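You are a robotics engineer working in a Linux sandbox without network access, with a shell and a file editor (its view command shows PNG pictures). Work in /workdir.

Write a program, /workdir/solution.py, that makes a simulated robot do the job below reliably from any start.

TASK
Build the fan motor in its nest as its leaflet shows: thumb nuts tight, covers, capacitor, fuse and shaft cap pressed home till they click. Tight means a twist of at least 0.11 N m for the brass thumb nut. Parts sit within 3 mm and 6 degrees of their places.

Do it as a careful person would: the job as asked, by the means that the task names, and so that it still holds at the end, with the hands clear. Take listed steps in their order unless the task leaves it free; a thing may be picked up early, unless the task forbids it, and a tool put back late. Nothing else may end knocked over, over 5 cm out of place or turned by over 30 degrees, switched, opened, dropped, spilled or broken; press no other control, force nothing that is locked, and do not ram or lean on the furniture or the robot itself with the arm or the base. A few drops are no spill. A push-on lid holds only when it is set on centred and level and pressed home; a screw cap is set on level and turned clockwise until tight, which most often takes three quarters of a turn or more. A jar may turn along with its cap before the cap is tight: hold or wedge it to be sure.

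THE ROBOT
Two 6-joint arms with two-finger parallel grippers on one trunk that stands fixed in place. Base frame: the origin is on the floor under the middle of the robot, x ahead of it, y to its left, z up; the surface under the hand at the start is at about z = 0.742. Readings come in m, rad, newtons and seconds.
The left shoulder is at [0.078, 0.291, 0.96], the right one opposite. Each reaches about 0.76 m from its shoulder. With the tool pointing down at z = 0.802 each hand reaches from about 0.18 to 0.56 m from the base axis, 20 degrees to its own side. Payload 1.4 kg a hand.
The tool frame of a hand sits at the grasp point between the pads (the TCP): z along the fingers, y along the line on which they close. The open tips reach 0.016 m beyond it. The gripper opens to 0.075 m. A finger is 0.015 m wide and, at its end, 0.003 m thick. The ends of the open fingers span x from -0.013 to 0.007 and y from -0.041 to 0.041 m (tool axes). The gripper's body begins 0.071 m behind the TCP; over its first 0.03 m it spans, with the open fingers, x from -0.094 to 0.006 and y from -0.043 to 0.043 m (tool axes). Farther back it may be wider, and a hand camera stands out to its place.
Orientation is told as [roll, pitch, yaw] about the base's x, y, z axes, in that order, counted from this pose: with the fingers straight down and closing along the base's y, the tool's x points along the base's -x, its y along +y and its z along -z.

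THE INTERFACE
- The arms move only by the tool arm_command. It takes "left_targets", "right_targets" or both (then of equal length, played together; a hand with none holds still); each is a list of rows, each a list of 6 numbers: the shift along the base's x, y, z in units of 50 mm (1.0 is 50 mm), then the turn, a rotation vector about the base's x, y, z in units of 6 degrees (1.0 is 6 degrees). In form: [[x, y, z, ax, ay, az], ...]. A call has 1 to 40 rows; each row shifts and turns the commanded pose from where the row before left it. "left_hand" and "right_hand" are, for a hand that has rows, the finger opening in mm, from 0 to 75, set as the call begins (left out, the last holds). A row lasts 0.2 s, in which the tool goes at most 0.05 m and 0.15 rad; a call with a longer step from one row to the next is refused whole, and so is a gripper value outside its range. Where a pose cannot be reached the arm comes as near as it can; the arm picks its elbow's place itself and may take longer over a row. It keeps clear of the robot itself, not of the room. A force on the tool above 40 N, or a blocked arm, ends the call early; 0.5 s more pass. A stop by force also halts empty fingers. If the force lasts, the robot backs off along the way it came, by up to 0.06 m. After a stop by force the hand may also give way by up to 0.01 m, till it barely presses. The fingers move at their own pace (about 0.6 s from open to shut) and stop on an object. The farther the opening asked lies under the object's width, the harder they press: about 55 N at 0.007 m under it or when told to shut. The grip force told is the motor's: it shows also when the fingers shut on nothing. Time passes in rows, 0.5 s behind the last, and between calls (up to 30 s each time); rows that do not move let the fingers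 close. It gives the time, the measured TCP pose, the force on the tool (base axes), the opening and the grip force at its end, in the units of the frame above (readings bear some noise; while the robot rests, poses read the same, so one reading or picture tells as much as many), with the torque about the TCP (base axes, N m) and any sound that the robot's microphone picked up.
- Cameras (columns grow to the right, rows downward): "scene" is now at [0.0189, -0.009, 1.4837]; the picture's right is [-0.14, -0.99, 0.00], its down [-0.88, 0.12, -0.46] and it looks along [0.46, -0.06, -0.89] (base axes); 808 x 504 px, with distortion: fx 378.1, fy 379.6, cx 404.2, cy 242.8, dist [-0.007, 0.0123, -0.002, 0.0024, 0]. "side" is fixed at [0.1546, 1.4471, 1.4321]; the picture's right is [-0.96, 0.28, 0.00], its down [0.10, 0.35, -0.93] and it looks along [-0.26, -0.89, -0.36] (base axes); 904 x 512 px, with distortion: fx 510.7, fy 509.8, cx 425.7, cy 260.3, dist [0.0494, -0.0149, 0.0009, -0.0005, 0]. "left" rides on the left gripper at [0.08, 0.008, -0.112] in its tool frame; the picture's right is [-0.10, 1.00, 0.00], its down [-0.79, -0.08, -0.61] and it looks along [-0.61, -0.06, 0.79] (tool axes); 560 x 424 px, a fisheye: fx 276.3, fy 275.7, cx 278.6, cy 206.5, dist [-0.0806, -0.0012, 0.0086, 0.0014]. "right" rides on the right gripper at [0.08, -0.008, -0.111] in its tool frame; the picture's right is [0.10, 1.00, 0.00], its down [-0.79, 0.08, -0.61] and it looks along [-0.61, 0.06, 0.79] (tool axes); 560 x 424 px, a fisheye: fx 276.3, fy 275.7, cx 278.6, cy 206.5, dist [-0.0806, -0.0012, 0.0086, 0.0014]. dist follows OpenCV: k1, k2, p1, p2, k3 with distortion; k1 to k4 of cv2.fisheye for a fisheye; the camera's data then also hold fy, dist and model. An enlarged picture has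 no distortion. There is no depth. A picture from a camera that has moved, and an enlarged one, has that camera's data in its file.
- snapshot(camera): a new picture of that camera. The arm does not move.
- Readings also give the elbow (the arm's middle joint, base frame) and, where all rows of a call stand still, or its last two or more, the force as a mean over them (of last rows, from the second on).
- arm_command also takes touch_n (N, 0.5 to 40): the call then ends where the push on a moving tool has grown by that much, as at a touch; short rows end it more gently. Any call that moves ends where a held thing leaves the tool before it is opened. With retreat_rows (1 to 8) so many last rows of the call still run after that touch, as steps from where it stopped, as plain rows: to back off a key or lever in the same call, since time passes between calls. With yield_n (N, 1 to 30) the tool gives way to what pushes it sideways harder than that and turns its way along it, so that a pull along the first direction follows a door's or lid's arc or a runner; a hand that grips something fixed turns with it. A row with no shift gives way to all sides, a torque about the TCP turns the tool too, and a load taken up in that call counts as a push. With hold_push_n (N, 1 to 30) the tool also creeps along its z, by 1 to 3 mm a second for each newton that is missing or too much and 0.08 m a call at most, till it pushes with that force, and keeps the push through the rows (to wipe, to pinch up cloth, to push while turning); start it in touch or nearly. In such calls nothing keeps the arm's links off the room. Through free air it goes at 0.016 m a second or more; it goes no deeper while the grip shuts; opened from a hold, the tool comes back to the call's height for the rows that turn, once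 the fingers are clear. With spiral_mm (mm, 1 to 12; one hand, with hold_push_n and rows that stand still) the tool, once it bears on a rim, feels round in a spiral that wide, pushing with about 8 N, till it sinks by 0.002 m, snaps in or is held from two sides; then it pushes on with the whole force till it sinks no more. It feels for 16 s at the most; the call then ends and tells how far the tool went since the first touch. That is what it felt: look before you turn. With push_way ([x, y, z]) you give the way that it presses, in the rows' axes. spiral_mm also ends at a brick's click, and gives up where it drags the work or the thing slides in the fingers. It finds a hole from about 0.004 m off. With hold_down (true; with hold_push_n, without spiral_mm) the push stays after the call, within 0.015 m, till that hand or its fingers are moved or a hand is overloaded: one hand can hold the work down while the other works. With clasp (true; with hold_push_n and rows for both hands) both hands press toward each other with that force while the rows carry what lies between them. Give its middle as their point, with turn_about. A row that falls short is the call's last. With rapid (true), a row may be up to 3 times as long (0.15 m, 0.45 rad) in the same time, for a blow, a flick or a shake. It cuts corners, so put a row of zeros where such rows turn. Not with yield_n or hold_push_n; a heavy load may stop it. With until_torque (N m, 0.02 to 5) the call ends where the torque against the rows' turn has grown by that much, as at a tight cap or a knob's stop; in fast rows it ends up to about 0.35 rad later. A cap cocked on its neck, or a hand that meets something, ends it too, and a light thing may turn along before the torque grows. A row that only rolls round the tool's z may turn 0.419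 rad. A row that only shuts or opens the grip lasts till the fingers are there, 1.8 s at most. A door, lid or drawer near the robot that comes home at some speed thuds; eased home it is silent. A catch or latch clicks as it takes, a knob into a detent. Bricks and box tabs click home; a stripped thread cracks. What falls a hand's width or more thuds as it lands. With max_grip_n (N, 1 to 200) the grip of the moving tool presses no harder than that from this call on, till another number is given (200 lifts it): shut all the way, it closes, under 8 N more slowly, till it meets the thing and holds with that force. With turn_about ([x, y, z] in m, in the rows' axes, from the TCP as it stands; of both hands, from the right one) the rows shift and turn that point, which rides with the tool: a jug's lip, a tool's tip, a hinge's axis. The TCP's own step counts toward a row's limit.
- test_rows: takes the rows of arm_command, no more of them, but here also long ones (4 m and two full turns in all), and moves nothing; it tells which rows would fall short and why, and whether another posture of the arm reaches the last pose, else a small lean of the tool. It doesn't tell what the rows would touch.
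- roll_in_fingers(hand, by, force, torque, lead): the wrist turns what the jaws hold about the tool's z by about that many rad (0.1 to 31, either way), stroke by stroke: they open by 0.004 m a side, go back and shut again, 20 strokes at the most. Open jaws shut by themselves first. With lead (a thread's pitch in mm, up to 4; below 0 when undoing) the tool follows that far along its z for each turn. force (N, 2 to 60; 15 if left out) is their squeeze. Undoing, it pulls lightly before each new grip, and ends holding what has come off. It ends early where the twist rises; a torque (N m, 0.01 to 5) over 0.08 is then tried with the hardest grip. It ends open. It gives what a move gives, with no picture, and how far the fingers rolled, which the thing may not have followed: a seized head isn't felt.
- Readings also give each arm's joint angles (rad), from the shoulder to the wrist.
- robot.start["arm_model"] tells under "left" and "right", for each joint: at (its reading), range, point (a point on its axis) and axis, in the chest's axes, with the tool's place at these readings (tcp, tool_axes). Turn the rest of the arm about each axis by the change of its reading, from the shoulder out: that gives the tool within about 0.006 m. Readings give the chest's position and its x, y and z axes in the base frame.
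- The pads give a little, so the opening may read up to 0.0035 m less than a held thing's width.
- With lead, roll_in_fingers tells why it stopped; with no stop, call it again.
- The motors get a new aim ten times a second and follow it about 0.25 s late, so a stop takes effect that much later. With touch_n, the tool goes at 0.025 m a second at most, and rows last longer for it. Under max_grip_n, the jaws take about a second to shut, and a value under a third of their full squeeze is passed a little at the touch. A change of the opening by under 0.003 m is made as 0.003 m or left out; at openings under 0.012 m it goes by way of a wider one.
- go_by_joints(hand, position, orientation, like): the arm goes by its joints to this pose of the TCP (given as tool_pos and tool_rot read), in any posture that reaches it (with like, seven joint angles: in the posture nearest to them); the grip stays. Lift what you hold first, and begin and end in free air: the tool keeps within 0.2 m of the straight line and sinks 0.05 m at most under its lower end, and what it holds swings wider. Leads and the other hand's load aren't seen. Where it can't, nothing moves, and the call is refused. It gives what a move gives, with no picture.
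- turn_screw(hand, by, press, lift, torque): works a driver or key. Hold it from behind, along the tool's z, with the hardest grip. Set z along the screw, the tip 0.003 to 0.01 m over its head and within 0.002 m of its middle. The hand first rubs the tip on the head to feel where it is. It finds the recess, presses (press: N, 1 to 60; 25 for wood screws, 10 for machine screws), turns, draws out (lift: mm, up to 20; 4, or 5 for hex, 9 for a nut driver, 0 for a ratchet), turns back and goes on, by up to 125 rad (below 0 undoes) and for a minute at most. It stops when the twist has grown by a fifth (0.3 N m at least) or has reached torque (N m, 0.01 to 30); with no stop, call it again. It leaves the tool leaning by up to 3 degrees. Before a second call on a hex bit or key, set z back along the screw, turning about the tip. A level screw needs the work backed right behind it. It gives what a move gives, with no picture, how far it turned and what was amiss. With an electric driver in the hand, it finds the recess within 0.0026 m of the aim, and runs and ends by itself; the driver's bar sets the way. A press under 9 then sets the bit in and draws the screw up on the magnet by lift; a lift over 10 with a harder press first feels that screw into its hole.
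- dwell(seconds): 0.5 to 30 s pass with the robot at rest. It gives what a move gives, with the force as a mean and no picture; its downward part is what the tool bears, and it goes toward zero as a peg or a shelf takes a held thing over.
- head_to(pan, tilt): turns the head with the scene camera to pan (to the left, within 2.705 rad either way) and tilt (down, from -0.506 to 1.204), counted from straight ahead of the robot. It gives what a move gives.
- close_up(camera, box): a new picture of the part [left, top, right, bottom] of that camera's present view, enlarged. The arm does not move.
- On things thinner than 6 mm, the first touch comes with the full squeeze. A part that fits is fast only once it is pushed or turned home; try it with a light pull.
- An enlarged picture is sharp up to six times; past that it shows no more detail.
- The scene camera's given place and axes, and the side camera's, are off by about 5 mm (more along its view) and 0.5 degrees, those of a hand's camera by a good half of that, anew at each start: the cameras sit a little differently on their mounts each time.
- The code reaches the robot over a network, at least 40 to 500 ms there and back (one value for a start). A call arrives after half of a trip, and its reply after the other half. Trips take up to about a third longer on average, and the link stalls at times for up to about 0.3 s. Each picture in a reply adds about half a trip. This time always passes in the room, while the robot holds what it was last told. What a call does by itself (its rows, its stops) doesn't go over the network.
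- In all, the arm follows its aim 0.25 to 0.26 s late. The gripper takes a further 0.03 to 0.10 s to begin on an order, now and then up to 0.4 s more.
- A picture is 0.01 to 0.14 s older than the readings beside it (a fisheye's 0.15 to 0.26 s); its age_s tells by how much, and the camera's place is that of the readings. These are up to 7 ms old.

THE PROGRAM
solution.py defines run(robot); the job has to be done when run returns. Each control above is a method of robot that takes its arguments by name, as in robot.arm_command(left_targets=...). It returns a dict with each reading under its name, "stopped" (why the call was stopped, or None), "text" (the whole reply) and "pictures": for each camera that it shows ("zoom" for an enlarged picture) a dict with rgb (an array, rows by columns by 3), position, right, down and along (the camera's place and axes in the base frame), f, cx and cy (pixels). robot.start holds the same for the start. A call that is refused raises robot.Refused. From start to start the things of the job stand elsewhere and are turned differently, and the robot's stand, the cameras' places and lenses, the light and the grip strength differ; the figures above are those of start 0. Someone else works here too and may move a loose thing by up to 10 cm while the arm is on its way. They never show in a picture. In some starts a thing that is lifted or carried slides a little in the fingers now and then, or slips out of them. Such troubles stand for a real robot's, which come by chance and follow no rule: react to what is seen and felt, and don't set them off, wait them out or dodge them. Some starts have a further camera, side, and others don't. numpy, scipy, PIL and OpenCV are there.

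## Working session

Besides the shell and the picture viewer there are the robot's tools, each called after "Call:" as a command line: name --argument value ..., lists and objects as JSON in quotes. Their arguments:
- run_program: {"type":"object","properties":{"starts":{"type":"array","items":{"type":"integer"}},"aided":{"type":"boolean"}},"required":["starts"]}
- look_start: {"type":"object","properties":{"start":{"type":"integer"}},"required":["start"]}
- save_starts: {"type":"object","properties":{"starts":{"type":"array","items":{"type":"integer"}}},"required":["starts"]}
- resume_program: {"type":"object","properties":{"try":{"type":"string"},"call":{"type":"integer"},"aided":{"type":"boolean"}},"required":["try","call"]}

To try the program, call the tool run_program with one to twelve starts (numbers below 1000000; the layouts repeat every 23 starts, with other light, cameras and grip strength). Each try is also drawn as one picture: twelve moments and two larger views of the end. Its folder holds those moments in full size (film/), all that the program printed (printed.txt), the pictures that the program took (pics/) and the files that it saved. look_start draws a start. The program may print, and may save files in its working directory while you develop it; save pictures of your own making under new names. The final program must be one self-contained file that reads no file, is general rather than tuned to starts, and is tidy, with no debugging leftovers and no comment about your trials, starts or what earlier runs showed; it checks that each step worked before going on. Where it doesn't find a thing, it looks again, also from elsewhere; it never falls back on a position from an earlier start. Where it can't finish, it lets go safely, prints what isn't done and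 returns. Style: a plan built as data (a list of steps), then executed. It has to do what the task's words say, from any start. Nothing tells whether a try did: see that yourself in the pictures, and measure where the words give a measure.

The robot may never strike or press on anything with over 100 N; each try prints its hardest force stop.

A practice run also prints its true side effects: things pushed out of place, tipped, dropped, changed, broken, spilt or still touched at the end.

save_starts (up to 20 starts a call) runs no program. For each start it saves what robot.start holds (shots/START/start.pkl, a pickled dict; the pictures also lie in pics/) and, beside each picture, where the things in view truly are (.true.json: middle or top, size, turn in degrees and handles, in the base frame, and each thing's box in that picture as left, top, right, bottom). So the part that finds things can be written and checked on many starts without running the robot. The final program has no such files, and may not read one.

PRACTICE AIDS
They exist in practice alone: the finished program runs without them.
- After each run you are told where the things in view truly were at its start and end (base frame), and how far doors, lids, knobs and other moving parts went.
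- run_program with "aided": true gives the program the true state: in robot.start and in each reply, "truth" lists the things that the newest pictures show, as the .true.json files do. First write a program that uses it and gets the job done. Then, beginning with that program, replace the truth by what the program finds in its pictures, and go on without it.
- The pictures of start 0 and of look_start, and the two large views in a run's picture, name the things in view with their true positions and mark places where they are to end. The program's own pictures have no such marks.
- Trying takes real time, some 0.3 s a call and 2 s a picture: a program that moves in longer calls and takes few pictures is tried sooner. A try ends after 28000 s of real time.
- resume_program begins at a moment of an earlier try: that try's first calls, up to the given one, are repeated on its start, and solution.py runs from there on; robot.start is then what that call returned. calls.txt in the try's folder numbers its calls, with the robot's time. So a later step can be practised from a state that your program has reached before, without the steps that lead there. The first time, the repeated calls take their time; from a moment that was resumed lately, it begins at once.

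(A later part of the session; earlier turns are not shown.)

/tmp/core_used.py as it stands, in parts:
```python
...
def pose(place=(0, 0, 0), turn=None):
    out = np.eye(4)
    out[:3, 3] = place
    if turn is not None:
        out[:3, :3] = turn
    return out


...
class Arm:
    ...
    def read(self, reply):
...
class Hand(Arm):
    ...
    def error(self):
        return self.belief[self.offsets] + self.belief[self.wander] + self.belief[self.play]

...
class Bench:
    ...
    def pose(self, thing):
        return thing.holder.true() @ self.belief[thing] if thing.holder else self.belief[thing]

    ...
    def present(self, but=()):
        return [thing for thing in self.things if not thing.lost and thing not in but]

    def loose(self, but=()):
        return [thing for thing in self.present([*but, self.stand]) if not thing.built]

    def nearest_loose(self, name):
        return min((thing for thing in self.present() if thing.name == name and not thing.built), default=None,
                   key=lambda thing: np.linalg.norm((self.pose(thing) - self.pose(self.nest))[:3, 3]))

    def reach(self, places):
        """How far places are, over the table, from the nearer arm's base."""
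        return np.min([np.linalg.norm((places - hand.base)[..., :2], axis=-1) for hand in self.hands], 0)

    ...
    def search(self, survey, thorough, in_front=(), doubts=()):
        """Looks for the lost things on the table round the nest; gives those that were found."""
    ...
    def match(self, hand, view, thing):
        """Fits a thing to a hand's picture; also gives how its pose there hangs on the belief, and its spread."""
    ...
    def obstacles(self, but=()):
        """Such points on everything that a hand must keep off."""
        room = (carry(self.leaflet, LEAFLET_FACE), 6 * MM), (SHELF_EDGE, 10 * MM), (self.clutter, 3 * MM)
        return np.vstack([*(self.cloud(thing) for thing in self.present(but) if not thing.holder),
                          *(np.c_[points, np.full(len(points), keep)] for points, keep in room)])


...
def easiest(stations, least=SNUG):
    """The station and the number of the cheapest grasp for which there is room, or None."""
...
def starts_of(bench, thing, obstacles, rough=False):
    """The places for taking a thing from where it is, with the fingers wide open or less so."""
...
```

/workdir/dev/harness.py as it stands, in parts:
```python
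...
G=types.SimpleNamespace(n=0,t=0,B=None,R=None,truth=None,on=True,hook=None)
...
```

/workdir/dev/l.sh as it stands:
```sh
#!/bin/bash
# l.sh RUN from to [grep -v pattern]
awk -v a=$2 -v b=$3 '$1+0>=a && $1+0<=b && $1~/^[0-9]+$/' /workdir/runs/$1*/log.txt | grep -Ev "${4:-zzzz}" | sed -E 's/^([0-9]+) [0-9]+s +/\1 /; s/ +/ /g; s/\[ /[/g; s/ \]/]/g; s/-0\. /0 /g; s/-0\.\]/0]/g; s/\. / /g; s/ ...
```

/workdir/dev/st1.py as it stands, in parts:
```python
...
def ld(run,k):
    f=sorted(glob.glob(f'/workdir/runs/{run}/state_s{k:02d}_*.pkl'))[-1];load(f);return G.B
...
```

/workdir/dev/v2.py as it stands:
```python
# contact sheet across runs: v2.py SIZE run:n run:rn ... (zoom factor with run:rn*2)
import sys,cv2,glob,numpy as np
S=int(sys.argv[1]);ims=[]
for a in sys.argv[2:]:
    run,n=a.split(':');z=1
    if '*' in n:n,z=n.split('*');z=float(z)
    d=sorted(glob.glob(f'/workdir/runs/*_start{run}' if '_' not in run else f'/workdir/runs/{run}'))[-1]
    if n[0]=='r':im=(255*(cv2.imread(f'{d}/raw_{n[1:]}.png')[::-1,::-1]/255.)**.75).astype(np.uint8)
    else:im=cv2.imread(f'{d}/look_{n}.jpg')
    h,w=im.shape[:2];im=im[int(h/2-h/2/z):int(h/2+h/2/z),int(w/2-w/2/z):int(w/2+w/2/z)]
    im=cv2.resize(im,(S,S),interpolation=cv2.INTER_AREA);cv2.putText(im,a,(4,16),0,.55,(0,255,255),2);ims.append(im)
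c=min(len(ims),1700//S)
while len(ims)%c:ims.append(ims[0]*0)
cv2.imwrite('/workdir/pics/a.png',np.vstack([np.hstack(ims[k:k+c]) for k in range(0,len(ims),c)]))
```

```bash
cd /workdir/dev; cat > t1.py <<'E'
from st1 import *
for run in('040_start150','040_start160','040_start140','040_start154'):
  print(run)
  for k in (3,9,15,19,20,21,22,23,24,25,26,27,31):
    try:B=ld(run,k)
    except Exception as e: continue
    print(' ',k,G.n,*[h.side[0]+str(h.trim*1e3) for h in B.hands])
E
python t1.py; bash l.sh 040_start150 501 540 | cut -c1-120 | head -30
```

```text
040_start150
  3 23 l[-1.  -5.1 -0.9  1.5  0.8  0.2] r[ 0.2 -3.2 -0.7 -1.2 -0.7  1. ]
  9 228 l[ 1.9 -9.  -7.7  6.4  0.3  1. ] r[-1.4 -1.8 -5.2  1.5 -1.9 -0.1]
  15 320 l[ 1.9 -9.  -7.7  6.4  0.3  1. ] r[-0.5 -3.5 -0.4 -2.4  1.   0.9]
  19 473 l[-3.6 -4.7 -4.5 -2.3  0.6 -7.5] r[-1.3 -3.  -5.2 -3.8  1.4  2.4]
  20 501 l[-0.8 -6.4 -9.9 -1.1  0.7 -2.9] r[-1.3 -3.  -5.2 -3.8  1.4  2.4]
  21 1000 l[ -9.8  -3.  -16.   -2.2  16.  -13.9] r[-1.3 -3.  -5.2 -3.8  1.4  2.4]
  22 1026 l[ -9.8  -3.  -16.   -2.2  16.  -13.9] r[ -1.4  -5.  -11.5  -2.7   0.5   4.2]
  23 1803 l[ 11.4   1.2 -16.  -10.   -4.3  16. ] r[ -1.4  -5.  -11.5  -2.7   0.5   4.2]
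  24 1886 l[  1.2  -2.6 -16.   -0.1   4.   13.6] r[ -1.4  -5.  -11.5  -2.7   0.5   4.2]
040_start160
  3 24 l[-0.7 -5.1  4.5 -3.4  0.2  2.8] r[ 0.9 -0.5 -0.3  0.2  0.8  0.8]
  9 258 l[-0.6 -5.8  0.1 -1.8 -1.5  0.9] r[ 0.9 -7.3  3.3  3.7 -0.8  0.9]
  15 378 l[  1.2 -10.3  -9.8   7.7  -2.7   2.6] r[ 2.3 -4.7  6.6  6.6 -2.8  6. ]
  19 487 l[  1.2 -10.3  -9.8   7.7  -2.7   2.6] r[ 3.4 -7.3  9.4  6.1 -4.   8.2]
  20 509 l[  1.2 -10.3  -9.8   7.7  -2.7   2.6] r[ 5.6 -7.9  8.6  4.9 -8.3  9.2]
  21 748 l[  1.2 -10.3  -9.8   7.7  -2.7   2.6] r[  1.6 -15.    3.7  16.   -7.1  -0.2]
  22 768 l[  1.2 -10.3  -9.8   7.7  -2.7   2.6] r[  2.4 -10.    3.4  14.9  -8.2   2. ]
  23 903 l[-3.   1.7 -6.7 -0.8 -1.3 -3.4] r[  2.4 -10.    3.4  14.9  -8.2   2. ]
  24 928 l[-3.   1.7 -6.7 -0.8 -1.3 -3.4] r[ 2.8 -8.9  4.  14.9 -5.6  0.7]
  25 984 l[-3.   1.7 -6.7 -0.8 -1.3 -3.4] r[  5.9 -12.7  16.   -5.6  -8.4   9.1]
  26 1009 l[-3.   1.7 -6.7 -0.8 -1.3 -3.4] r[  4.   -9.   12.5   9.7 -11.8   1.6]
  27 1381 l[-3.   1.7 -6.7 -0.8 -1.3 -3.4] r[-12.5   3.9  16.  -16.   -6.5  -8.7]
  31 1445 l[-3.   1.7 -6.7 -0.8 -1.3 -3.4] r[-0.5 -5.1  0.4 -1.5  0.8 -1.3]
040_start140
  3 23 l[-0.2 -1.2  0.1 -1.2  0.  -2. ] r[-1.3 -5.4 -3.5 -1.4  0.3  3.1]
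  9 377 l[ 2.1 -1.2 -1.6 -4.5 -2.1  1.6] r[-1.2 -3.2  1.2 -2.9  2.1  2.7]
  15 495 l[ 1.1 -3.6 -4.7 -1.2 -0.9  1.8] r[ -4.8   2.8 -10.1  10.5  16.  -12.3]
  19 607 l[ 1.1 -3.6 -4.7 -1.2 -0.9  1.8] r[-7.3  4.7  6.7 -1.1 16.  -0.4]
  20 637 l[-0.3 -5.1 -2.8 -1.5 -1.1  1.3] r[-7.3  4.7  6.7 -1.1 16.  -0.4]
  21 924 l[ 16.  -14.3   4.2  16.  -16.   16. ] r[-7.3  4.7  6.7 -1.1 16.  -0.4]
  22 954 l[ 16.  -14.3   4.2  16.  -16.   16. ] r[ -6.5   4.9   9.1 -14.   16.    1. ]
  23 1019 l[ 16.   -7.8  16.  -16.  -16.   16. ] r[ -6.5   4.9   9.1 -14.   16.    1. ]
  24 1050 l[ 16.   -7.8  16.  -16.  -16.   16. ] r[ -5.5   3.5  15.9 -16.   15.2   0.9]
  25 1106 l[ 16.   -7.8  16.  -16.  -16.   16. ] r[-2.7  2.5 -9.3 14.3  3.8 -6. ]
  26 1136 l[ 16.   -7.8  16.  -16.  -16.   16. ] r[-4.9 -5.2 10.3 -4.7 16.   0.3]
  27 1203 l[ 16.   -7.8  16.  -16.  -16.   16. ] r[-0.6  4.1 -9.2 10.1 -3.6 -6.7]
  31 1258 l[ 16.   -7.8  16.  -16.  -16.   16. ] r[-1.1 -2.4 -1.1 -0.4  1.4 -0.9]
040_start154
  3 23 l[-0.9 -0.1 -1.4 -1.3  0.8  0.8] r[-0.1 -2.4 -0.8 -0.8  0.5  2. ]
  9 224 l[-1.4 -4.8 -2.6 -2.7 -2.2  1.9] r[ 1.6  1.3 -1.1 -6.5 -1.3  3.7]
  15 387 l[-1.5 -2.9 -1.1 -6.   3.  -0.9] r[ -6.5  11.8  -7.7 -15.6  10.1  -6.6]
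  19 490 l[ 0.4 -0.2  0.2 -3.2  0.2  0.8] r[ -5.5   6.6   4.  -14.8  11.   -6. ]
  20 514 l[ 1.9 -7.7  2.6 -3.6 -3.1  2.6] r[ -5.5   6.6   4.  -14.8  11.   -6. ]
  21 713 l[  1.4   5.1  12.1 -14.3  -8.5  -1.1] r[ -5.5   6.6   4.  -14.8  11.   -6. ]
  22 739 l[ -0.3  -1.   16.  -10.5  -1.9   2.5] r[ -5.5   6.6   4.  -14.8  11.   -6. ]
  23 798 l[ -3.2   3.2  12.7 -13.    1.9   3.4] r[ -5.5   6.6   4.  -14.8  11.   -6. ]
  24 819 l[ -3.2   3.2  12.7 -13.    1.9   3.4] r[ -3.4   0.1   2.3 -13.6   1.4  -5.5]
  25 872 l[ -3.2   3.2  12.7 -13.    1.9   3.4] r[-3.1  5.8  1.4 -3.7 11.3 -7.4]
  26 893 l[ -3.2   3.2  12.7 -13.    1.9   3.4] r[ -1.5   2.8  10.2 -15.7   6.9  -4.9]
  27 956 l[ -3.2   3.2  12.7 -13.    1.9   3.4] r[ -1.9   5.6  -2.5   3.1   8.6 -11.1]
  31 1011 l[ -3.2   3.2  12.7 -13.    1.9   3.4] r[-1.2  1.4  2.7 -4.1  0.5  0.2]
501 see nut ok sup 0.71 n105 d [1.8 0.2 -1.2] [0.1 0.3 0] at [31.7 32.1 91.5] tilt [0.3 0.1] yaw 90.0
501 ==== STEP 20 screw the thumb nut tight
502 l screw_down.travel 2 tcp [596.4 -62.3 905.4] F [-2.1 2.1 -0.5] w23.5 g0 
503 l travel.settle 33 tcp [605.7 -52.6 867] F [0.8 0.3 -0.7] w26.5 g0 
504 see nest ok sup 0.73 n502 d [-2.7 -0.8 -1.1] [0.4 -0.3 -0.1] 
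505 see nut ok sup 0.75 n141 d [0.2 -1.4 2.5] [-0.3 -0.3 0] at [31.7 31.2 92.2] tilt [-0.4 0] yaw 44.5
506 l screw_down.settle 19 tcp [605.2 -58.4 852.9] F [-0.4 -0.3 0.4] w26.5 g0 
507 l ready.settle 17 tcp [603.4 -56 842.6] F [-0.6 -0.1 -1.1] w26.5 g0 
508 l turn_nut.stroke 4 tcp [617.9 -47.9 846.6] F [1.5 -0.1 -0.1] w16.7 g59 Tz0.06
509 l stroke.settle 15 tcp [602.2 -56.6 842.9] F [-1.6 -0.3 -0.7] w25.7 g0 Tz-0.01
510 l turn_nut.stroke 4 tcp [617.8 -48.6 847.2] F [-1.6 0.5 0.2] w16.7 g59 Tz0.10
511 l stroke.settle 15 tcp [601 -56.4 844.3] F [0.8 0.6 0] w26.7 g0 Tz0.00
512 l turn_nut.stroke 4 tcp [617.7 -46.8 848.2] F [-1.5 0.6 0.4] w16.8 g59 Tz0.10
513 l stroke.settle 15 tcp [600.9 -57.8 843.5] F [-0.1 0.1 -0.3] w25.8 g0 Tz0.00
514 l turn_nut.stroke 4 tcp [616.9 -49.5 848.4] F [0.2 -0.6 -0.3] w16.7 g59 Tz0.08
515 l stroke.settle 15 tcp [601.5 -56.8 845] F [0.1 -0.4 -0.3] w26.7 g0 Tz-0.05
516 l turn_nut.stroke 4 tcp [617.9 -48 848.8] F [-0.9 0.9 0.4] w16.8 g59 Tz0.09
517 l stroke.settle 15 tcp [602.2 -55.8 845.4] F [0.4 0.3 -0.5] w25.8 g0 Tz-0.01
518 l turn_nut.stroke 4 tcp [618 -47.9 849.1] F [-1.2 3.2 0.7] w16.7 g59 Tz0.05
519 l stroke.settle 15 tcp [601.9 -57 843.1] F [-1 0.3 -0.3] w26.7 g0 Tz0.00
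520 l turn_nut.stroke 4 tcp [617.9 -48.4 847.2] F [-0.1 -0.3 0.1] w16.8 g59 Tz0.11
521 l stroke.settle 15 tcp [602.1 -56.5 844.9] F [-0.5 -0.6 -0.6] w25.8 g0 Tz0.00
522 l measure.stroke 1 tcp [602.1 -56.5 845] F [-0.1 -0.5 0.3] w25.8 g0 Tz-0.01
523 l measure.stroke 1 tcp [604.5 -60.5 856.2] F [-4.1 1.4 0.2] w25.8 g0 Tz0.02
524 l measure.stroke 1 tcp [608.9 -56.5 852.5] F [-2.3 1.3 0.7] w25.8 g0 Tz0.08
525 l measure.stroke 1 tcp [614.8 -55.1 854.5] F [-2.8 1.6 -0.5] w25.8 g0 Tz0.05
526 l stroke.settle 17 tcp [602.4 -56.2 842.8] F [-1.4 0.6 0.5] w25.8 g0 Tz0.03
527 l measure.stroke 1 tcp [601.3 -57.3 843] F [1.2 -0.5 0.1] w16.7 g58 Tz-0.06
528 l measure.stroke 1 tcp [603.8 -54.7 843.2] F [-1.9 0.3 0.8] w16.7 g59 Tz0.09
529 l measure.stroke 1 tcp [605.6 -53.6 843.6] F [-1 0.3 0.7] w16.7 g59 Tz0.09
```

```bash
cd /workdir; cat runs/040_start1{50,40,60,54}/log.txt | grep -E "TEXT|STOPPED" | sed -E 's/^[0-9]+ [0-9]+s //; s/[0-9.]+/N/g' | sort | uniq -c | sort -rn | head; sed -n 505,512p runs/040_start150/calls.txt | cut -c1-420; grep -n "go_by" runs/040_start160/calls.txt | head -3 | cut -c1-400
```

```text
     18 TEXT heard: snap
     10 STOPPED stopped in row N (left hand): the force on the tool passed its limit at N N (the readings are from after the stop); the commanded pose is now the measured one
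      4 STOPPED stopped in row N (right hand): the held thing left the tool; the commanded pose is now the measured one
      2 STOPPED stopped in row N (left hand): the held thing left the tool; the commanded pose is now the measured one
      1 TEXT heard: thud
      1 STOPPED stopped in row N (right hand): the arm was blocked; the commanded pose is now the measured one
505 1291.2 s close_up
506 1296.5 s arm_command
507 1300.7 s arm_command
508 1302.5 s arm_command
509 1306.5 s arm_command
510 1308.1 s arm_command
511 1311.9 s arm_command
512 1313.5 s arm_command
1428:1428 3814.1 s go_by_joints
```

```bash
cd /workdir; cat > dev/t2.py <<'E'
import glob,re,numpy as np,collections
res=collections.defaultdict(list);riv=[]
for f in sorted(glob.glob('/workdir/runs/0[34][0368]_start*/log.txt')):
    if not re.search(r'/(036|038|040)_',f):continue
    L=open(f).read().split('\n');step=None
    for i,l in enumerate(L):
        m=re.search(r'==== STEP (\d+)',l)
        if m:step=int(m[1])
        if 'lower.rub' in l:
            v=re.search(r'at \[(.*?)\]',l);F=re.search(r'F \[(.*?)\]',l)
            if v:res[step].append((float(v[1].split()[2]),f.split('/')[-2][4:]+':'+l.split()[0]))
        m=re.match(r'(\d+) \S+ +see (.*?) (ok|NO) sup (\S+) n(\d+).*tilt \[(.*?)\]',l);n=i+1<len(L) and re.match(r'(\d+) \S+ +see (.*?) (ok|NO) sup (\S+) n(\d+).*tilt \[(.*?)\]',L[i+1])
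        if m and n and m[1]==n[1] and m[2]==n[2]:
            # held?
            j=i
            while j>0 and not re.search(r' [lr] \w+\.\w+ ',L[j]):j-=1
            if ' at [' in L[j]:
                a,b=(np.array(x[6].split(),float) for x in (m,n))
                riv.append('%s:%s s%d %s %s/%s>%s/%s d%.0f'%(f.split('/')[-2].replace('_start','_'),m[1],step,m[2][:5],m[4][1:],m[5],n[4][1:],n[5],np.linalg.norm(a-b)))
for k in sorted(res):
    v=sorted(res[k]);print(k,len(v),'min %.1f med %.1f'%(v[0][0],v[len(v)//2][0]),'top',[(a,b[5:]) for a,b in v[-3:]])
print('; '.join(riv))
E
python dev/t2.py
```

```text
9 32 min 21.4 med 23.3 top [(24.3, '125:231'), (25.4, '127:237'), (25.6, '152:254')]
10 7 min 14.0 med 18.4 top [(18.5, '71:253'), (18.9, '72:253'), (19.3, '78:257')]
11 24 min 14.2 med 16.8 top [(19.8, '157:307'), (20.0, '140:420'), (22.3, '146:230')]
14 7 min 37.4 med 37.5 top [(37.6, '72:323'), (38.3, '69:304'), (38.6, '71:345')]
15 30 min 13.6 med 37.6 top [(38.2, '140:517'), (38.2, '158:541'), (38.5, '123:483')]
16 26 min 13.8 med 15.4 top [(69.4, '70:394'), (69.7, '69:362'), (69.7, '78:435')]
17 26 min 67.3 med 69.1 top [(69.7, '127:536'), (73.9, '120:374'), (76.3, '120:404')]
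18 24 min 66.0 med 68.3 top [(90.7, '69:421'), (90.8, '70:441'), (91.1, '71:463')]
19 17 min 89.9 med 90.5 top [(90.8, '126:397'), (90.9, '127:606'), (90.9, '140:631')]
20 7 min 89.9 med 90.5 top [(90.5, '75:548'), (90.9, '70:548'), (91.2, '78:596')]
21 17 min 90.0 med 90.4 top [(90.9, '159:678'), (91.1, '151:750'), (92.7, '123:902')]
22 7 min 90.0 med 90.7 top [(90.7, '78:685'), (90.9, '69:641'), (91.5, '75:640')]
23 15 min 90.0 med 90.5 top [(91.1, '146:685'), (91.6, '151:847'), (96.8, '150:1849')]
24 7 min 90.4 med 90.6 top [(90.7, '69:713'), (91.2, '75:722'), (91.5, '78:768')]
25 13 min 90.0 med 90.5 top [(90.8, '154:887'), (91.0, '126:705'), (91.0, '146:770')]
26 7 min 91.6 med 92.4 top [(93.4, '73:865'), (93.6, '72:865'), (93.8, '69:804')]
27 12 min 91.8 med 92.5 top [(92.9, '154:972'), (93.0, '122:1238'), (93.0, '146:843')]
28 7 min 95.9 med 96.9 top [(97.0, '71:957'), (97.9, '73:898'), (99.7, '72:900')]
29 19 min 87.7 med 95.8 top [(97.3, '160:1439'), (97.8, '155:1200'), (100.4, '130:920')]
31 19 min 87.6 med 88.0 top [(132.0, '78:974'), (133.3, '69:957'), (136.7, '71:1070')]
33 11 min 129.7 med 130.4 top [(130.5, '155:1268'), (130.6, '140:1313'), (130.7, '151:1165')]
036_70:49 s3 fuse .65/242>.59/239 d4; 036_70:238 s9 felt  .59/144>.68/228 d4; 036_72:122 s5 capac .63/248>.49/216 d3; 036_72:124 s5 capac .53/212>.91/126 d12; 036_73:116 s5 capac .59/212>.82/128 d0; 036_73:857 s26 bush .14/231>.79/230 d1; 036_75:48 s3 fuse .64/174>.77/141 d1; 036_82:246 s9 felt  .51/274>.74/274 d7; 038_120:109 s5 capac .63/228>.82/132 d2; 038_123:121 s3 fuse .44/234>.72/189 d70; 038_125:52 s3 fuse .54/229>.77/245 d2; 038_127:112 s5 capac .51/214>.94/272 d14; 038_131:86 s5 capac .56/237>.82/126 d3; 038_131:89 s5 capac .46/239>.95/68 d54; 038_131:94 s5 capac .35/249>.47/112 d5; 038_132:233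 s9 felt  .50/241>.69/232 d2; 038_133:159 s5 capac .64/217>.53/246 d2; 038_134:145 s5 capac .64/250>.64/252 d0; 040_140:155 s3 fuse .40/56>.95/57 d36; 040_140:170 s3 fuse .64/13>.85/28 d21; 040_140:182 s3 fuse .00/0>.76/23 d55; 040_140:189 s3 fuse .33/223>.75/163 d52; 040_143:331 s16 rotor .48/143>.85/128 d1; 040_152:77 s3 fuse .55/126>.68/151 d24; 040_152:253 s9 felt  .21/181>.66/256 d15; 040_155:56 s3 fuse .51/223>.69/290 d5; 040_155:222 s9 felt  .32/251>.64/240 d12; 040_155:415 s16 rotor .20/102>.81/128 d1; 040_160:49 s3 fuse .46/261>.70/244 d1
```

```bash
cd /workdir; bash dev/l.sh 040_start152 326 362 'see nest ok' | cut -c1-150; python dev/v2.py 400 040_start152:335 040_start152:343 040_start152:357
```

```text
326 l enter.glide 3 at [-1.3 0.2 35.3] tilt [0.1 0.2] yaw 60.2 F [-2.3 0.7 0.2] w14.8 g54 
327 l enter.rub 15 at [-1 -0.7 35.6] tilt [0.2 0.4] yaw 60.0 F [2 -1.4 0.2] w14.8 g54 
329 see spacer ok sup 0.75 n190 d [-0.4 0.3 0.3] [0.1 0.1 0] at [-0.7 -0.7 36.6] tilt [0.3 0.5] yaw 60.0
329 see black cover ok sup 0.80 n580 d [-0.1 0.1 0.4] [0 0 0] at [-0.2 0.2 13.4] tilt [0.2 0.1] yaw 105.0
330 l do.let_go 2 tcp [587.5 74.8 808.6] F [-3.3 0.4 0.2] w14.8 g54 
331 l let_go.grip 2 tcp [587.6 74.9 808.6] F [-0.6 1.6 -1] w22.0 g0 
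332 l withdraw.glide 8 tcp [588.6 73.8 835] F [0.6 0.7 -0.9] w22.0 g0 
333 l inspect.settle 16 tcp [590.5 73.1 838.3] F [2.2 -1.1 0] w22.0 g0 
335 see spacer ok sup 0.87 n243 d [0.9 -0.1 2.5] [-4.9 -11.6 0] at [0 1.2 38.9] tilt [-4.8 -11.4] yaw 59.8
335 PRINT Trouble: the spacer does not sit right
336 l clear_hands.park 28 tcp [119.2 516 1004] F [0 1.1 0.5] w22.0 g0 
340 SURVEY lost []
340 PLAN spacer left pitch 40>28 final True cost 5.7 open 30 goal at [0 0 35.5] tilt [0 0] yaw -0.0
342 l travel.settle 42 tcp [564.6 93.2 847] F [1.3 -1 0] w30.0 g0 
343 see spacer ok sup 0.77 n130 d [1.6 0.5 -1.6] [0 -0.1 0.1] at [0.1 1.3 38.8] tilt [-4.9 -11.5] yaw 59.8
344 l take.glide 13 tcp [583 79.4 816.2] F [0.7 -0.8 0.2] w30.0 g0 
345 l take.glide 5 tcp [582.3 79.1 802.1] F [0.3 0.6 0.3] w30.0 g0 
346 l take.grip 2 tcp [583.9 79.7 802.7] F [0.2 0.3 2] w0.0 g44 
347 l take.let_go 2 tcp [583.9 80.3 803.5] F [0 1.4 0] w0.0 g44 
348 l let_go.grip 2 tcp [584.1 80.5 803.6] F [-0.2 0.6 0.9] w8.0 g0 
349 l withdraw.glide 10 tcp [583.3 80.9 836.9] F [-0.3 -0.2 -1.3] w8.0 g0 
349 PRINT Trouble: the fingers did not close on the spacer
350 l clear_hands.park 28 tcp [119 515.2 1004.1] F [-0.6 -0.3 0.1] w8.0 g0 
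354 SURVEY lost []
354 PLAN spacer left pitch 40>28 final True cost 5.8 open 30 goal at [0 0 35.5] tilt [0 0] yaw 0.0
356 l travel.settle 42 tcp [565.5 92.6 846.6] F [-0.2 0 0.5] w30.0 g0 
357 see spacer NO sup 0.15 n189 d [-5 -13.6 7.8] [-0.9 -0.3 -1.4] at [0.1 1.3 38.8] tilt [-4.9 -11.5] yaw 59.8
357 see spacer NO sup 0.24 n184 d [-3.2 18.8 -4] [-0.3 0.4 -4.9] at [0.1 1.3 38.8] tilt [-4.9 -11.5] yaw 59.8
357 OTHERWISE spacer at [15.3 36.3 5.5] tilt [-42 39] yaw -42.7
357 PLAN spacer None
357 PLAN spacer None
357 PLAN spacer None
357 PLAN spacer None
357 PLAN spacer None
357 PRINT Trouble: no grasp brings the spacer to its place
358 l clear_hands.park 27 tcp [120.1 515.8 1002.5] F [0.7 0.1 -0.5] w30.0 g0 
362 SURVEY lost []
362 PLAN spacer None
362 PLAN spacer None
362 PLAN spacer None
362 PLAN spacer None
362 PLAN spacer None
362 PRINT Trouble: no grasp brings the spacer to its place
```

```bash
cd /workdir; python dev/v2.py 400 040_start152:329 040_start152:335 040_start152:343 040_start152:357
```

```text
(no output)
```

View /workdir/pics/a.png

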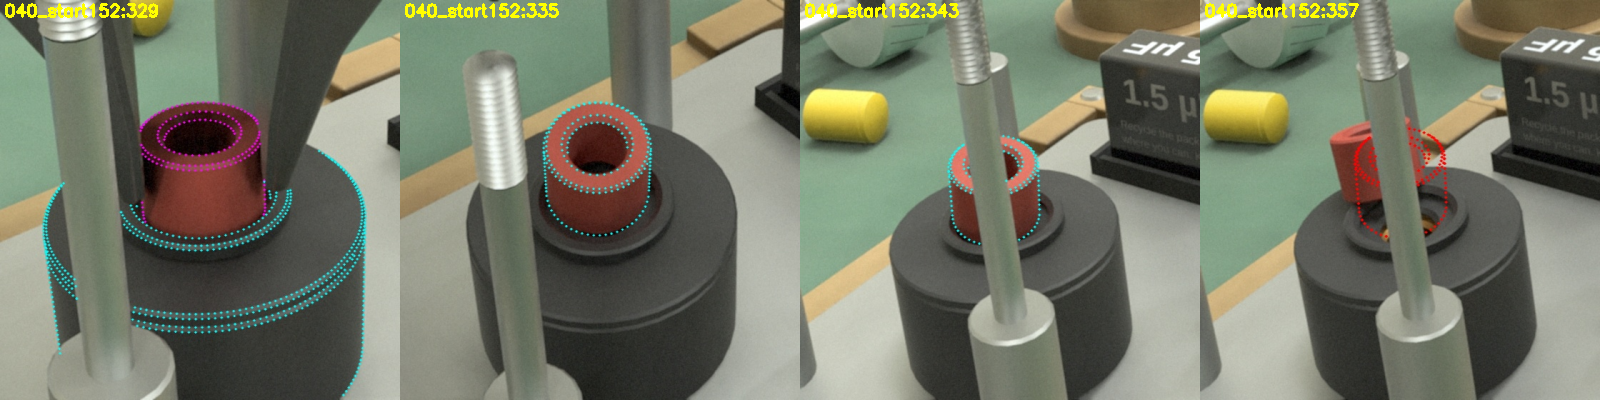

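```bash
cd /workdir; cat src/35_survey.py; grep -h "PRINT Trouble" runs/036_*/log.txt runs/038_*/log.txt runs/040_*/log.txt | sed -E 's/^[0-9]+ [0-9]+s PRINT Trouble: //' | sort | uniq -c | sort -rn | head -40
```

```text
# ---------------------------------------------------------------- finding things

def stitch(pictures):
    """One picture from enlarged parts of the same view, exposed like the darkest; and what is white in each part."""
    f = pictures[0]["f"]
    centres = [np.array([p["cx"], p["cy"]]) * f / p["f"] for p in pictures]
    centre = np.max(centres, 0)
    size = np.max([centre - c + np.array(p["rgb"].shape[1::-1]) * f / p["f"] for p, c in zip(pictures, centres)], 0)
    layers = [cv2.warpAffine(p["rgb"], np.c_[np.eye(2) * f / p["f"], centre - c], (int(size[0]) - 1, int(size[1]) - 1))
              for p, c in zip(pictures, centres)]
    covered = [cv2.erode(np.uint8(layer.max(-1) > 0), np.ones((3, 3))) > 0 for layer in layers]
    links, ratios = [np.ones(len(layers))], [0.0]
    for i, j in itertools.combinations(range(len(layers)), 2):
        a, b = (layer[covered[i] & covered[j]].ravel() for layer in (layers[i], layers[j]))
        fair = (np.minimum(a, b) > 30) & (np.maximum(a, b) < 230)
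        if fair.sum() > 1000:
            links.append(np.eye(len(layers))[i] - np.eye(len(layers))[j])
            ratios.append(np.log(a[fair].mean() / b[fair].mean()))
    exposures = np.linalg.lstsq(np.array(links), ratios, rcond=None)[0]
    shares, rgb = np.exp(exposures.min() - exposures), np.zeros_like(layers[0])
    for k in np.argsort(shares):
        rgb[covered[k]] = layers[k][covered[k]] * shares[k]
    return dict(pictures[0], rgb=rgb, cx=centre[0], cy=centre[1]), 255 * shares


def white_balance(rgb):
    """The gains that give the green work mat its plain colour."""
    pixels = rgb[::3, ::3].reshape(-1, 3).astype(np.float32)
    green = pixels[(pixels[:, 1] > 1.1 * pixels[:, 0]) & (pixels[:, 1] > 1.1 * pixels[:, 2]) & (pixels[:, 1] > 40)]
    return np.float32(MAT) / np.median(green, 0) if len(green) > 200 else np.ones(3, np.float32)


def shades(rgb):
    """Two measures of hue and a weak one of brightness."""
    return np.log(np.float32(rgb) + 8) @ np.float32([[1, 0, 0], [-1, -1, 0.5], [0, 1, 0]])


@dataclass(eq=False)
class Sighting:
    kind: Kind
    pose: np.ndarray
    score: float

    @property
    def middle(self):
        return carry(self.pose, self.kind.bulk.middle)

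    def meets(self, other):
        """Whether the other's middle lies within this one's bulk, as seen from above."""
        local = carry(inverse(self.pose), np.r_[other.middle[:2], self.middle[2]])
        return (self.kind.bulk.planes @ np.r_[local, 1]).max() < 5 * MM

    def apart(self, others):
        return not any(self.meets(other) or other.meets(self) for other in others)


def best_of(sightings, wanted):
    """Sightings for a list of kinds, the surest first; no two take up the same room."""
    found, wanted = [], list(wanted)
    for one in sorted(sightings, key=lambda one: -one.score):
        if one.score > 0.15 and one.kind in wanted and one.apart(found):
            found.append(one)
            wanted.remove(one.kind)
    return found


class Survey:
    """A view laid out flat on the table, and the search for things in it."""

    CELL = 2 * MM

    def __init__(self, view, whites=(255,)):
        gains = white_balance(view.rgb)
        self.view, self.whites = view, np.outer(np.unique(np.round(whites, -1)), gains)
        self.shade = shades(cv2.GaussianBlur(view.rgb, (0, 0), 0.8) * gains)
        x, y = np.meshgrid(np.arange(0.1, 0.95, self.CELL), np.arange(-0.8, 0.8, self.CELL), indexing="ij")
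        self.cells = np.stack([x, y, np.full_like(x, TABLE_Z)], -1)
        self.pixels = view.project(self.cells)
        self.seen = view.holds(self.pixels, 2) & (view.depth(self.cells) > 0.02)
        self.flat = self.flatten(self.shade)
        self.mat = self.likeness(self.flat, GREEN, BROWN) * self.seen
        self.bare = self.blur(self.mat, 2 * MM) > 0.35
        self.table, patches = np.zeros_like(self.bare), cv2.findNonZero(cv2.erode(np.uint8(self.bare), np.ones((15, 15))))
        if patches is not None:
            self.table = cv2.fillConvexPoly(np.uint8(self.table), cv2.convexHull(patches), 1) > 0

    def likeness(self, shade, *colours):
        """How well, from 0 to 1, each shade lies in the range of one of the colours, overexposed or not."""
        best, glaring = 0, [np.minimum(np.outer((0.8, 1.05), bright), white)
                            for _, bright in colours for white in self.whites if (bright > white).any()]
        for colour in (*colours, *glaring):
            dark, bright = shades(colour)
            along = np.clip((shade[..., 2:] - dark[2]) / max(bright[2] - dark[2], 1e-3), 0, 1)
            width = 0.06 + 0.1 * np.linalg.norm(dark[:2])
            best = np.maximum(best, np.exp(-0.5 * ((shade - dark - along * (bright - dark)) ** 2).sum(-1) / width ** 2))
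        return best

    def flatten(self, image):
        return self.view.sample(image, self.pixels)

    def blur(self, image, width):
        size = (2 * round(width / self.CELL) + 1,) * 2
        return cv2.blur(cv2.blur(cv2.blur(np.float32(image), size), size), size).clip(0)

    def blobs(self, masks, radius, count, alone=True):
        """The pixels where some masks of the flat map gather most, at a size and with the mat round them."""
        score = np.prod([self.blur(mask, radius * 0.9) for mask in masks], 0) ** (1 / len(masks))
        if alone:
            around = self.blur(np.minimum(self.mat * 2, 1), radius * 0.6 + 0.02)
            score = (score - 0.5 * self.blur(np.max(masks, 0), radius * 2) / len(masks) ** 2) * around ** 2
        size = 2 * int(radius / self.CELL) + 1
        rows, cols = np.nonzero((score == cv2.dilate(score, np.ones((size, size)))) & (score > 0.005))
        order = np.argsort(-score[rows, cols])[:count]
        return list(self.pixels[rows[order], cols[order]])

    def plausible(self, kind, T, others):
        """How much the picture has the kind's colours inside its outline, and the mat round it."""
        inside, covered = self.view.silhouette([(kind.solids, T)]), self.view.silhouette(others)
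        u, v, w, h = cv2.boundingRect(inside)
        box = np.s_[max(v - 12, 0):v + h + 12, max(u - 12, 0):u + w + 12]
        shade, inside, free = self.shade[box], inside[box], covered[box] == 0
        rim = (cv2.dilate(inside, np.ones((15, 15))) > cv2.dilate(inside, np.ones((5, 5)))) & free
        inside = (inside > 0) & free
        if inside.sum() < 30 or rim.sum() < 30:
            return 0.0
        own, mat = self.likeness(shade, *kind.colours), self.likeness(shade, GREEN, BROWN)
        return min(1, own[inside].mean() / 0.55) * min(1, mat[rim].mean() / 0.35) * (1 - 0.6 * own[rim].mean())

    def examine(self, kind, pixel, others, attitudes, leniency=0.0):
        """The best fit of the kind near a pixel, standing or lying and at any turn."""
        view, sightings = self.view, []
        for support, T in view.resting_fits(kind, pixel, others, attitudes, 0.007 + 0.6 * kind.bulk.half.min()):
            colour = leniency + (1 - leniency) * self.plausible(kind, T, others)
            usual = kind.lies if T[2, 2] < 0.7 else kind.stands
            sightings.append(Sighting(kind, T, support ** 2 * colour * (1 if usual else 0.6)))
        best = max(sightings, key=lambda one: one.score)
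        if kind.marks and best.score > 0.1:
            T = view.right_way_round(kind, best.pose, others)[0]
            best.pose = view.fit([(kind.solids, T)], others, best.middle, spread((3, 3, 0.3), (0.2, 0.2, 4))).motion @ T
        return best

    def allows(self, kind, T, others):
        """Whether a thing may still have a pose: it is seen there, or the place is hidden."""
        if self.view.visible(carry(T, kind.skin), others).mean() < 0.5:
            return True
        fit = self.view.fit([(kind.solids, T)], others, carry(T, kind.middle), spread((3, 3, 0.3), (0.2, 0.2, 3)), 6 * MM)
        return fit.support ** 2 * self.plausible(kind, fit.motion @ T, others) > 0.25

    def leaflet(self, nest):
        """The pose of the leaflet behind the nest: its foot runs along x, and it leans toward y."""
        paper = self.blur(self.likeness(self.flat, PAPER) * self.seen, 3 * MM)
        facing = spin(2, 0 if nest[0, 1] > 0 else np.pi)

        def step(T, along):
            cells = [(carry(T, np.c_[along, np.full((len(along), 2), (y, 0))]) - self.cells[0, 0]) / self.CELL
                     for y in (8 * MM, -8 * MM)]
            behind, before = (self.view.sample(paper, c[:, 1::-1]) for c in cells)
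            return behind - before

        feet = (nest @ pose(turn=facing) @ pose((0, back, 0), spin(2, turn * DEG))
                for back in np.arange(0.07, 0.35, 0.004) for turn in range(-15, 16, 2))
        foot = max(feet, key=lambda T: step(T, np.linspace(-0.12, 0.2, 30)).sum())
        along = np.arange(-0.45, 0.45, 0.005)
        return foot @ pose((along[np.argmax(np.convolve(step(foot, along), np.ones(85), "same"))], 0, 0))

    def find(self, wanted, others, area, known=(), doubts=(), thorough=False):
        """Sightings for a list of kinds, apart from some known ones.

        Doubts are pairs of a kind and a place where it was sought in vain. A thorough search tries whatever
        is not mat, in any attitude, and goes less by colour.
        """
        area = area & self.seen & (self.flatten(self.view.silhouette(others)) == 0)
        sightings = []
        for kind in dict.fromkeys(wanted):
            radius, count = kind.bulk.half.mean(), wanted.count(kind) + 4
            pixels = self.blobs([self.likeness(self.flat, colour) * area for colour in kind.colours], radius, count, kind is not NEST)
            if thorough:
                odd = self.blobs([np.maximum(1 - 2 * self.mat, 0) * area], radius, count + 3)
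                sightings += [self.examine(kind, pixel, others, (STANDING, LYING), 0.35) for pixel in pixels + odd]
            else:
                attitudes = [STANDING] * kind.stands + [LYING] * kind.lies
                sightings += [self.examine(kind, pixel, others, attitudes) for pixel in pixels]
        sightings = [one for one in sightings if one.apart(known)]
        for one, (kind, place) in itertools.product(sightings, doubts):
            one.score *= 0.4 if one.kind is kind and np.linalg.norm(one.middle - place) < 15 * MM else 1
        found = best_of(sightings, wanted)
        for one in sightings:
            larger = [(other.kind.solids, other.pose) for other in found if other.kind.radius > 2 * one.kind.radius]
            one.score *= 1 if self.view.visible(one.middle[None], larger)[0] else 0.3
        return best_of(sightings, wanted)
     19 the hand's camera does not find the nest
      9 the fingers do not get down to the fuse
      8 no grasp brings the rotor to its place
      7 the spacer is not where it was
      7 the rotor is not where it was
      7 the nut does not come tight
      7 no grasp brings the capacitor to its place
      5 there is no place to put the capacitor
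      5 the nut is not where it was
      5 the fingers do not get down to the rotor
      5 the bush is not where it was
      4 the spacer does not sit right
      4 the rotor does not go in
      4 no grasp brings the shaft cap to its place
      4 no grasp brings the nut to its place
      4 no grasp brings the fuse to its place
      3 the fuse is not where it was
      3 the fuse is not in the fingers
      3 something is in the way where the capacitor was to be set down
      3 no grasp brings the spacer to its place
      2 the spacer does not go in
      2 the fingers do not get down to the shaft cap
      2 the fingers do not get down to the nut
      2 the fingers do not get down to the capacitor
      2 the fingers did not close on the spacer
      2 the capacitor is not where it was
      2 the capacitor is not in the fingers
      2 the capacitor is not in its seat
      2 the capacitor does not go home
      2 stopped in row 7 (right hand): the held thing left the tool; the commanded pose is now the measured one
      2 something is in the way where the stand was to be set down
      1 the shield is not where it was
      1 the shaft cap does not go in
      1 the rotor is not in the fingers
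      1 the nut is not in its seat
      1 the hand is not free
      1 the fuse is not in its seat
      1 the fuse does not sit right
      1 the fingers did not close on the shaft cap
      1 the fingers did not close on the rotor
```

```bash
cd /workdir; bash dev/s.sh 040_start157 | cut -c1-2600; bash dev/l.sh 040_start157 23 45 'see nest ok' | cut -c1-140
```

```text
# 040_start157
0@0 find lost []; 1@6 find; 2@14 find; 3@24 fuse NONE NONE l54>54 !39 the fingers do not get down to the fuse lost [] NONE NONE l53>53 !58 the fingers do not get down to the fuse lost [] NONE NONE l53>53 !79 the fingers do not get down to the fuse lost [] NONE NONE l53>53 !96 the fingers do not get down to the fuse lost [] NONE NONE l53>53 !114 the fingers do not get down to the fuse lost []; 5@119 capacitor r34>34* l50>-40* r48>48 r48>48^rrr !203 the capacitor is not in its seat lost [] NONE NONE NONE NONE NONE !208 no grasp brings the capacitor to its place lost [] NONE NONE NONE NONE NONE !212 no grasp brings the capacitor to its place lost [] NONE NONE NONE NONE NONE !216 no grasp brings the capacitor to its place lost [] NONE NONE NONE NONE NONE !220 no grasp brings the capacitor to its place lost []; 7@224 bush l16>16 l16>16^r; 9@256 felt l-16>-16 [269 stop the held thing left th] l-16>-16^; 11@285 black l-20>-20 l-20>-19^^rr; 12@313 press THUMB (snap); 13@327 spacer l40>40 l41>40^rrrrrrrrrrrr !384 the spacer does not go in l40>40* lost [] l16>16 l16>15^r; 14@420 gather NONE l53>53 !431 the fingers do not get down to the fuse lost [] NONE l53>53 !446 the fingers do not get down to the fuse lost [] NONE l53>53 !466 the fingers do not get down to the fuse lost [] NONE l53>53 !486 the fingers do not get down to the fuse lost [] NONE l53>53 lost [] NONE NONE NONE NONE NONE NONE NONE NONE;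 15@517 stator l24>24 l23>24^r; 16@545 rotor NONE NONE NONE NONE NONE !545 no grasp brings the rotor to its place lost [] NONE NONE NONE NONE NONE !550 no grasp brings the rotor to its place lost [] NONE NONE NONE NONE NONE !554 no grasp brings the rotor to its place lost [] NONE NONE NONE NONE NONE !558 no grasp brings the rotor to its place lost [] NONE NONE NONE NONE NONE !562 no grasp brings the rotor to its place lost [] | end 566 1260s
23 r travel.settle 32 tcp [531.5 10.4 812.3] F [0.6 0.6 0.1] w50.0 g0 
24 offsets right [-46.4 8.6 8.7 54.7 37.3 -96.5] trim [-1.6 -4.4 1.8 -0.7 0.6 0.9]
24 ==== STEP 3 set the fuse in
24 PLAN fuse None
24 PLAN fuse None
24 PLAN fuse left pitch 54>54 final True cost 3.4 open 36 goal at [-182.3 -120 7] tilt [57 6.3] yaw -6.0
25 r travel.park 29 tcp [117.9 -504.4 998.6] F [-0.3 -1.7 0.8] w50.0 g0 
27 l travel.settle 43 tcp [695.4 170.4 834.1] F [-1.1 0.7 0] w35.9 g0 
28 see fuse ok sup 0.76 n162 d [3.4 -3.5 2.7] [0.7 0.2 1.9] at [113.1 119 7] tilt [56.7 8.3] yaw 168.6
28 marks 0.3>3.0 
29 l approach.settle 17 tcp [700.6 164.6 844.6] F [-3.9 0.7 -0.6] w35.9 g0 
30 see fuse ok sup 0.76 n155 d [0 -1.1 -0.2] [0.1 0.2 -0.3] at [113.5 119 7] tilt [56.7 8.1] yaw 171.8
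30 marks 3.0>6.0 
31 l approach.settle 16 tcp [701.3 164.4 841.8] F [0.1 -0.7 0.2] w35.9 g0 
32 see fuse ok sup 0.78 n155 d [0 0.1 0.5] [0.1 0.1 -0.1] at [113.5 119.1 7] tilt [56.7 8] yaw 173.6
32 marks 6.0>6.0 
33 l take.glide 21 tcp [720.5 148 774.6] F [-2.3 -1 1.3] w35.9 g0 
34 l home_in.nudge 2 tcp [724.3 148.4 773.5] F [1.2 0 0.1] w35.9 g0 
35 l home_in.nudge 2 tcp [722.6 147.5 772.6] F [0.9 -0.1 0] w35.9 g0 
36 l take.glide 5 tcp [723.7 149.9 765.1] F [-2.9 1.1 1.4] w35.9 g0 
37 l home_in.nudge 2 tcp [726.6 147.4 764.6] F [-1.4 0.9 2.1] w35.9 g0 
38 l home_in.nudge 2 tcp [726.9 147.8 764.8] F [-7.1 3.1 4.7] w35.9 g0 
39 l withdraw.glide 10 tcp [726 148 797.6] F [0.2 0 -0.8] w35.9 g0 
39 PRINT Trouble: the fingers do not get down to the fuse
40 l clear_hands.park 30 tcp [112.1 519.9 995.4] F [-0.7 -1.5 -2.6] w35.9 g0 
44 SURVEY lost []
44 PLAN fuse None
44 PLAN fuse None
44 PLAN fuse left pitch 53>53 final True cost 3.4 open 36 goal at [-182.2 -120.4 7] tilt [56.7 8] yaw 173.6
```

```bash
cd /workdir; python dev/v2.py 420 040_start157:32; cp pics/a.png pics/b.png; python - <<'E'
import cv2,numpy as np,glob
a=cv2.imread('/workdir/pics/b.png');f=sorted(glob.glob('/workdir/runs/040_start157/survey_*.jpg'),key=lambda s:int(s.split('_')[-1][:-4]))
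print([x.split('_')[-1] for x in f])
b=cv2.imread(f[0]);c=cv2.imread(f[-1]);h=420
im=[a]+[cv2.resize(x[:int(x.shape[0]*.8)],None,fx=h/int(x.shape[0]*.8),fy=h/int(x.shape[0]*.8))[:h] for x in (b,)]
cv2.imwrite('/workdir/pics/a.png',np.hstack([x[:h] for x in im]))
E
```

```text
['6.jpg', '44.jpg', '63.jpg', '84.jpg', '101.jpg', '119.jpg', '208.jpg', '212.jpg', '216.jpg', '220.jpg', '224.jpg', '395.jpg', '436.jpg', '451.jpg', '471.jpg', '491.jpg', '517.jpg', '550.jpg', '554.jpg', '558.jpg', '562.jpg', '566.jpg']
```

View /workdir/pics/a.png

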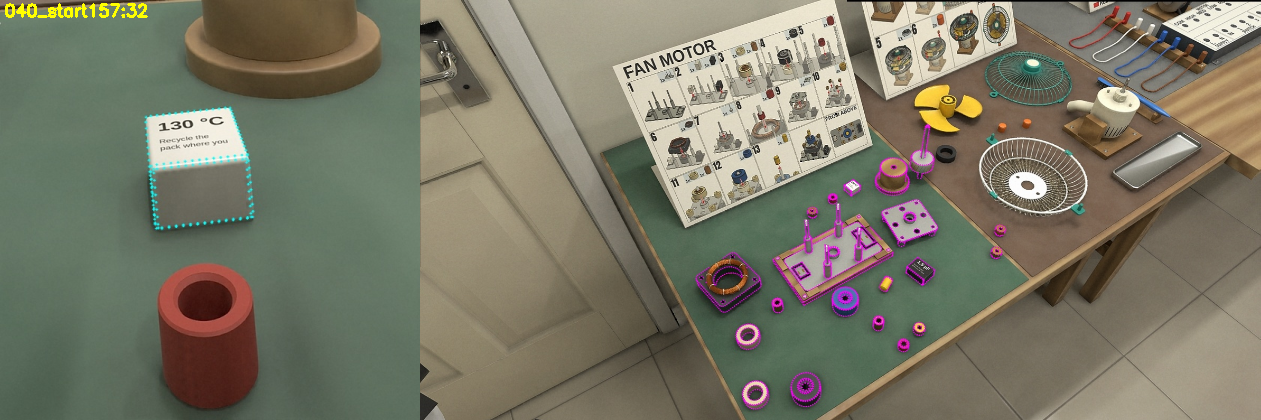

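```bash
cd /workdir/dev; cat p3.sh; cat > t3.py <<'E'
from st1 import *
import harness
harness.log=lambda *a:None
for k in (14,16):
  B=ld('040_start157',k);t=B.nearest_loose('rotor');T=B.pose(t)
  print(k,'rotor',T[:3,3]*1e3,T[:3,2],'reach',B.reach(T[:3,3]),'stand',B.pose(B.stand)[:3,3]*1e3,'shield',B.pose(B.nearest_loose('shield'))[:3,3]*1e3,'nest',B.pose(B.nest)[:3,3]*1e3)
  print([ (round(np.linalg.norm((h.base-T[:3,3])[:2]),3),h.error()*1e3) for h in B.hands])
  for name,but in(('all',[t]),('no parts',[t,*B.loose([t])]),('no stand',[t,*B.loose([t]),B.stand]),('nothing',B.present())):
    ob=B.obstacles(but)
    for o,nm in((ob,''),(ob[:len(ob)-len(B.clutter)],' noclutter')):
      st=sum(starts_of(B,t,o),[]);n=[int(np.isfinite(s.cost).sum()) for s in st];e=easiest(st)
      print('  ',name+nm,n,e and (e[0].hand.side,round(e[0].cost[e[1]],1),e[0].tools[e[1]][:3,3]*1e3,e[0].tools[e[1]][:3,2]*10))
E
python t3.py; grep -i rotor ../runs/040_start157/printed.txt | head -3; ls ../shots | head -30 | tr '\n' ' '
```

```text
cd /workdir/dev; (python p3.py 0 2 4 6 8 10 12 14 16 18 > /tmp/o1 2>&1 & python p3.py 1 3 5 7 9 11 13 15 17 19 > /tmp/o2 2>&1; wait); cat /tmp/o1 /tmp/o2 | sort -n
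14 rotor [788.4  18.7 742. ] [-0. -0.  1.] reach 0.7808592391705962 stand [762.   70.8 741.9] shield [657.3  24.  742. ] nest [554.7 145.2 742. ]
[(np.float64(0.781), array([-10.9, -10.3,  16. , -55. , -48.8, -52.8])), (np.float64(0.795), array([-51.7,  21.3, -15. ,  68.6,  35.7, -93.2]))]
   all [0, 0, 0, 0] None
   all noclutter [0, 0, 0, 0] None
   no parts [0, 0, 0, 0] None
   no parts noclutter [0, 0, 0, 0] None
   no stand [0, 0, 0, 0] None
   no stand noclutter [0, 0, 0, 0] None
   nothing [0, 0, 0, 0] None
   nothing noclutter [0, 0, 0, 0] None
16 rotor [788.4  18.7 742. ] [-0. -0.  1.] reach 0.7808592391705962 stand [762.   70.8 741.9] shield [657.3  24.  742. ] nest [554.7 145.2 742. ]
[(np.float64(0.781), array([-10.8,  -6.9,   8.2, -50. , -46.1, -51.3])), (np.float64(0.795), array([-51.6,  21.2, -14. ,  68. ,  35.4, -93.4]))]
   all [0, 0, 0, 0] None
   all noclutter [0, 0, 0, 0] None
   no parts [0, 0, 0, 0] None
   no parts noclutter [0, 0, 0, 0] None
   no stand [0, 0, 0, 0] None
   no stand noclutter [0, 0, 0, 0] None
   nothing [0, 0, 0, 0] None
   nothing noclutter [0, 0, 0, 0] None
GAVE UP at 16 set the rotor in call 566
0 1 10 11 12 13 14 15 16 17 18 19 2 3 4 5 6 7 8 9 
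```

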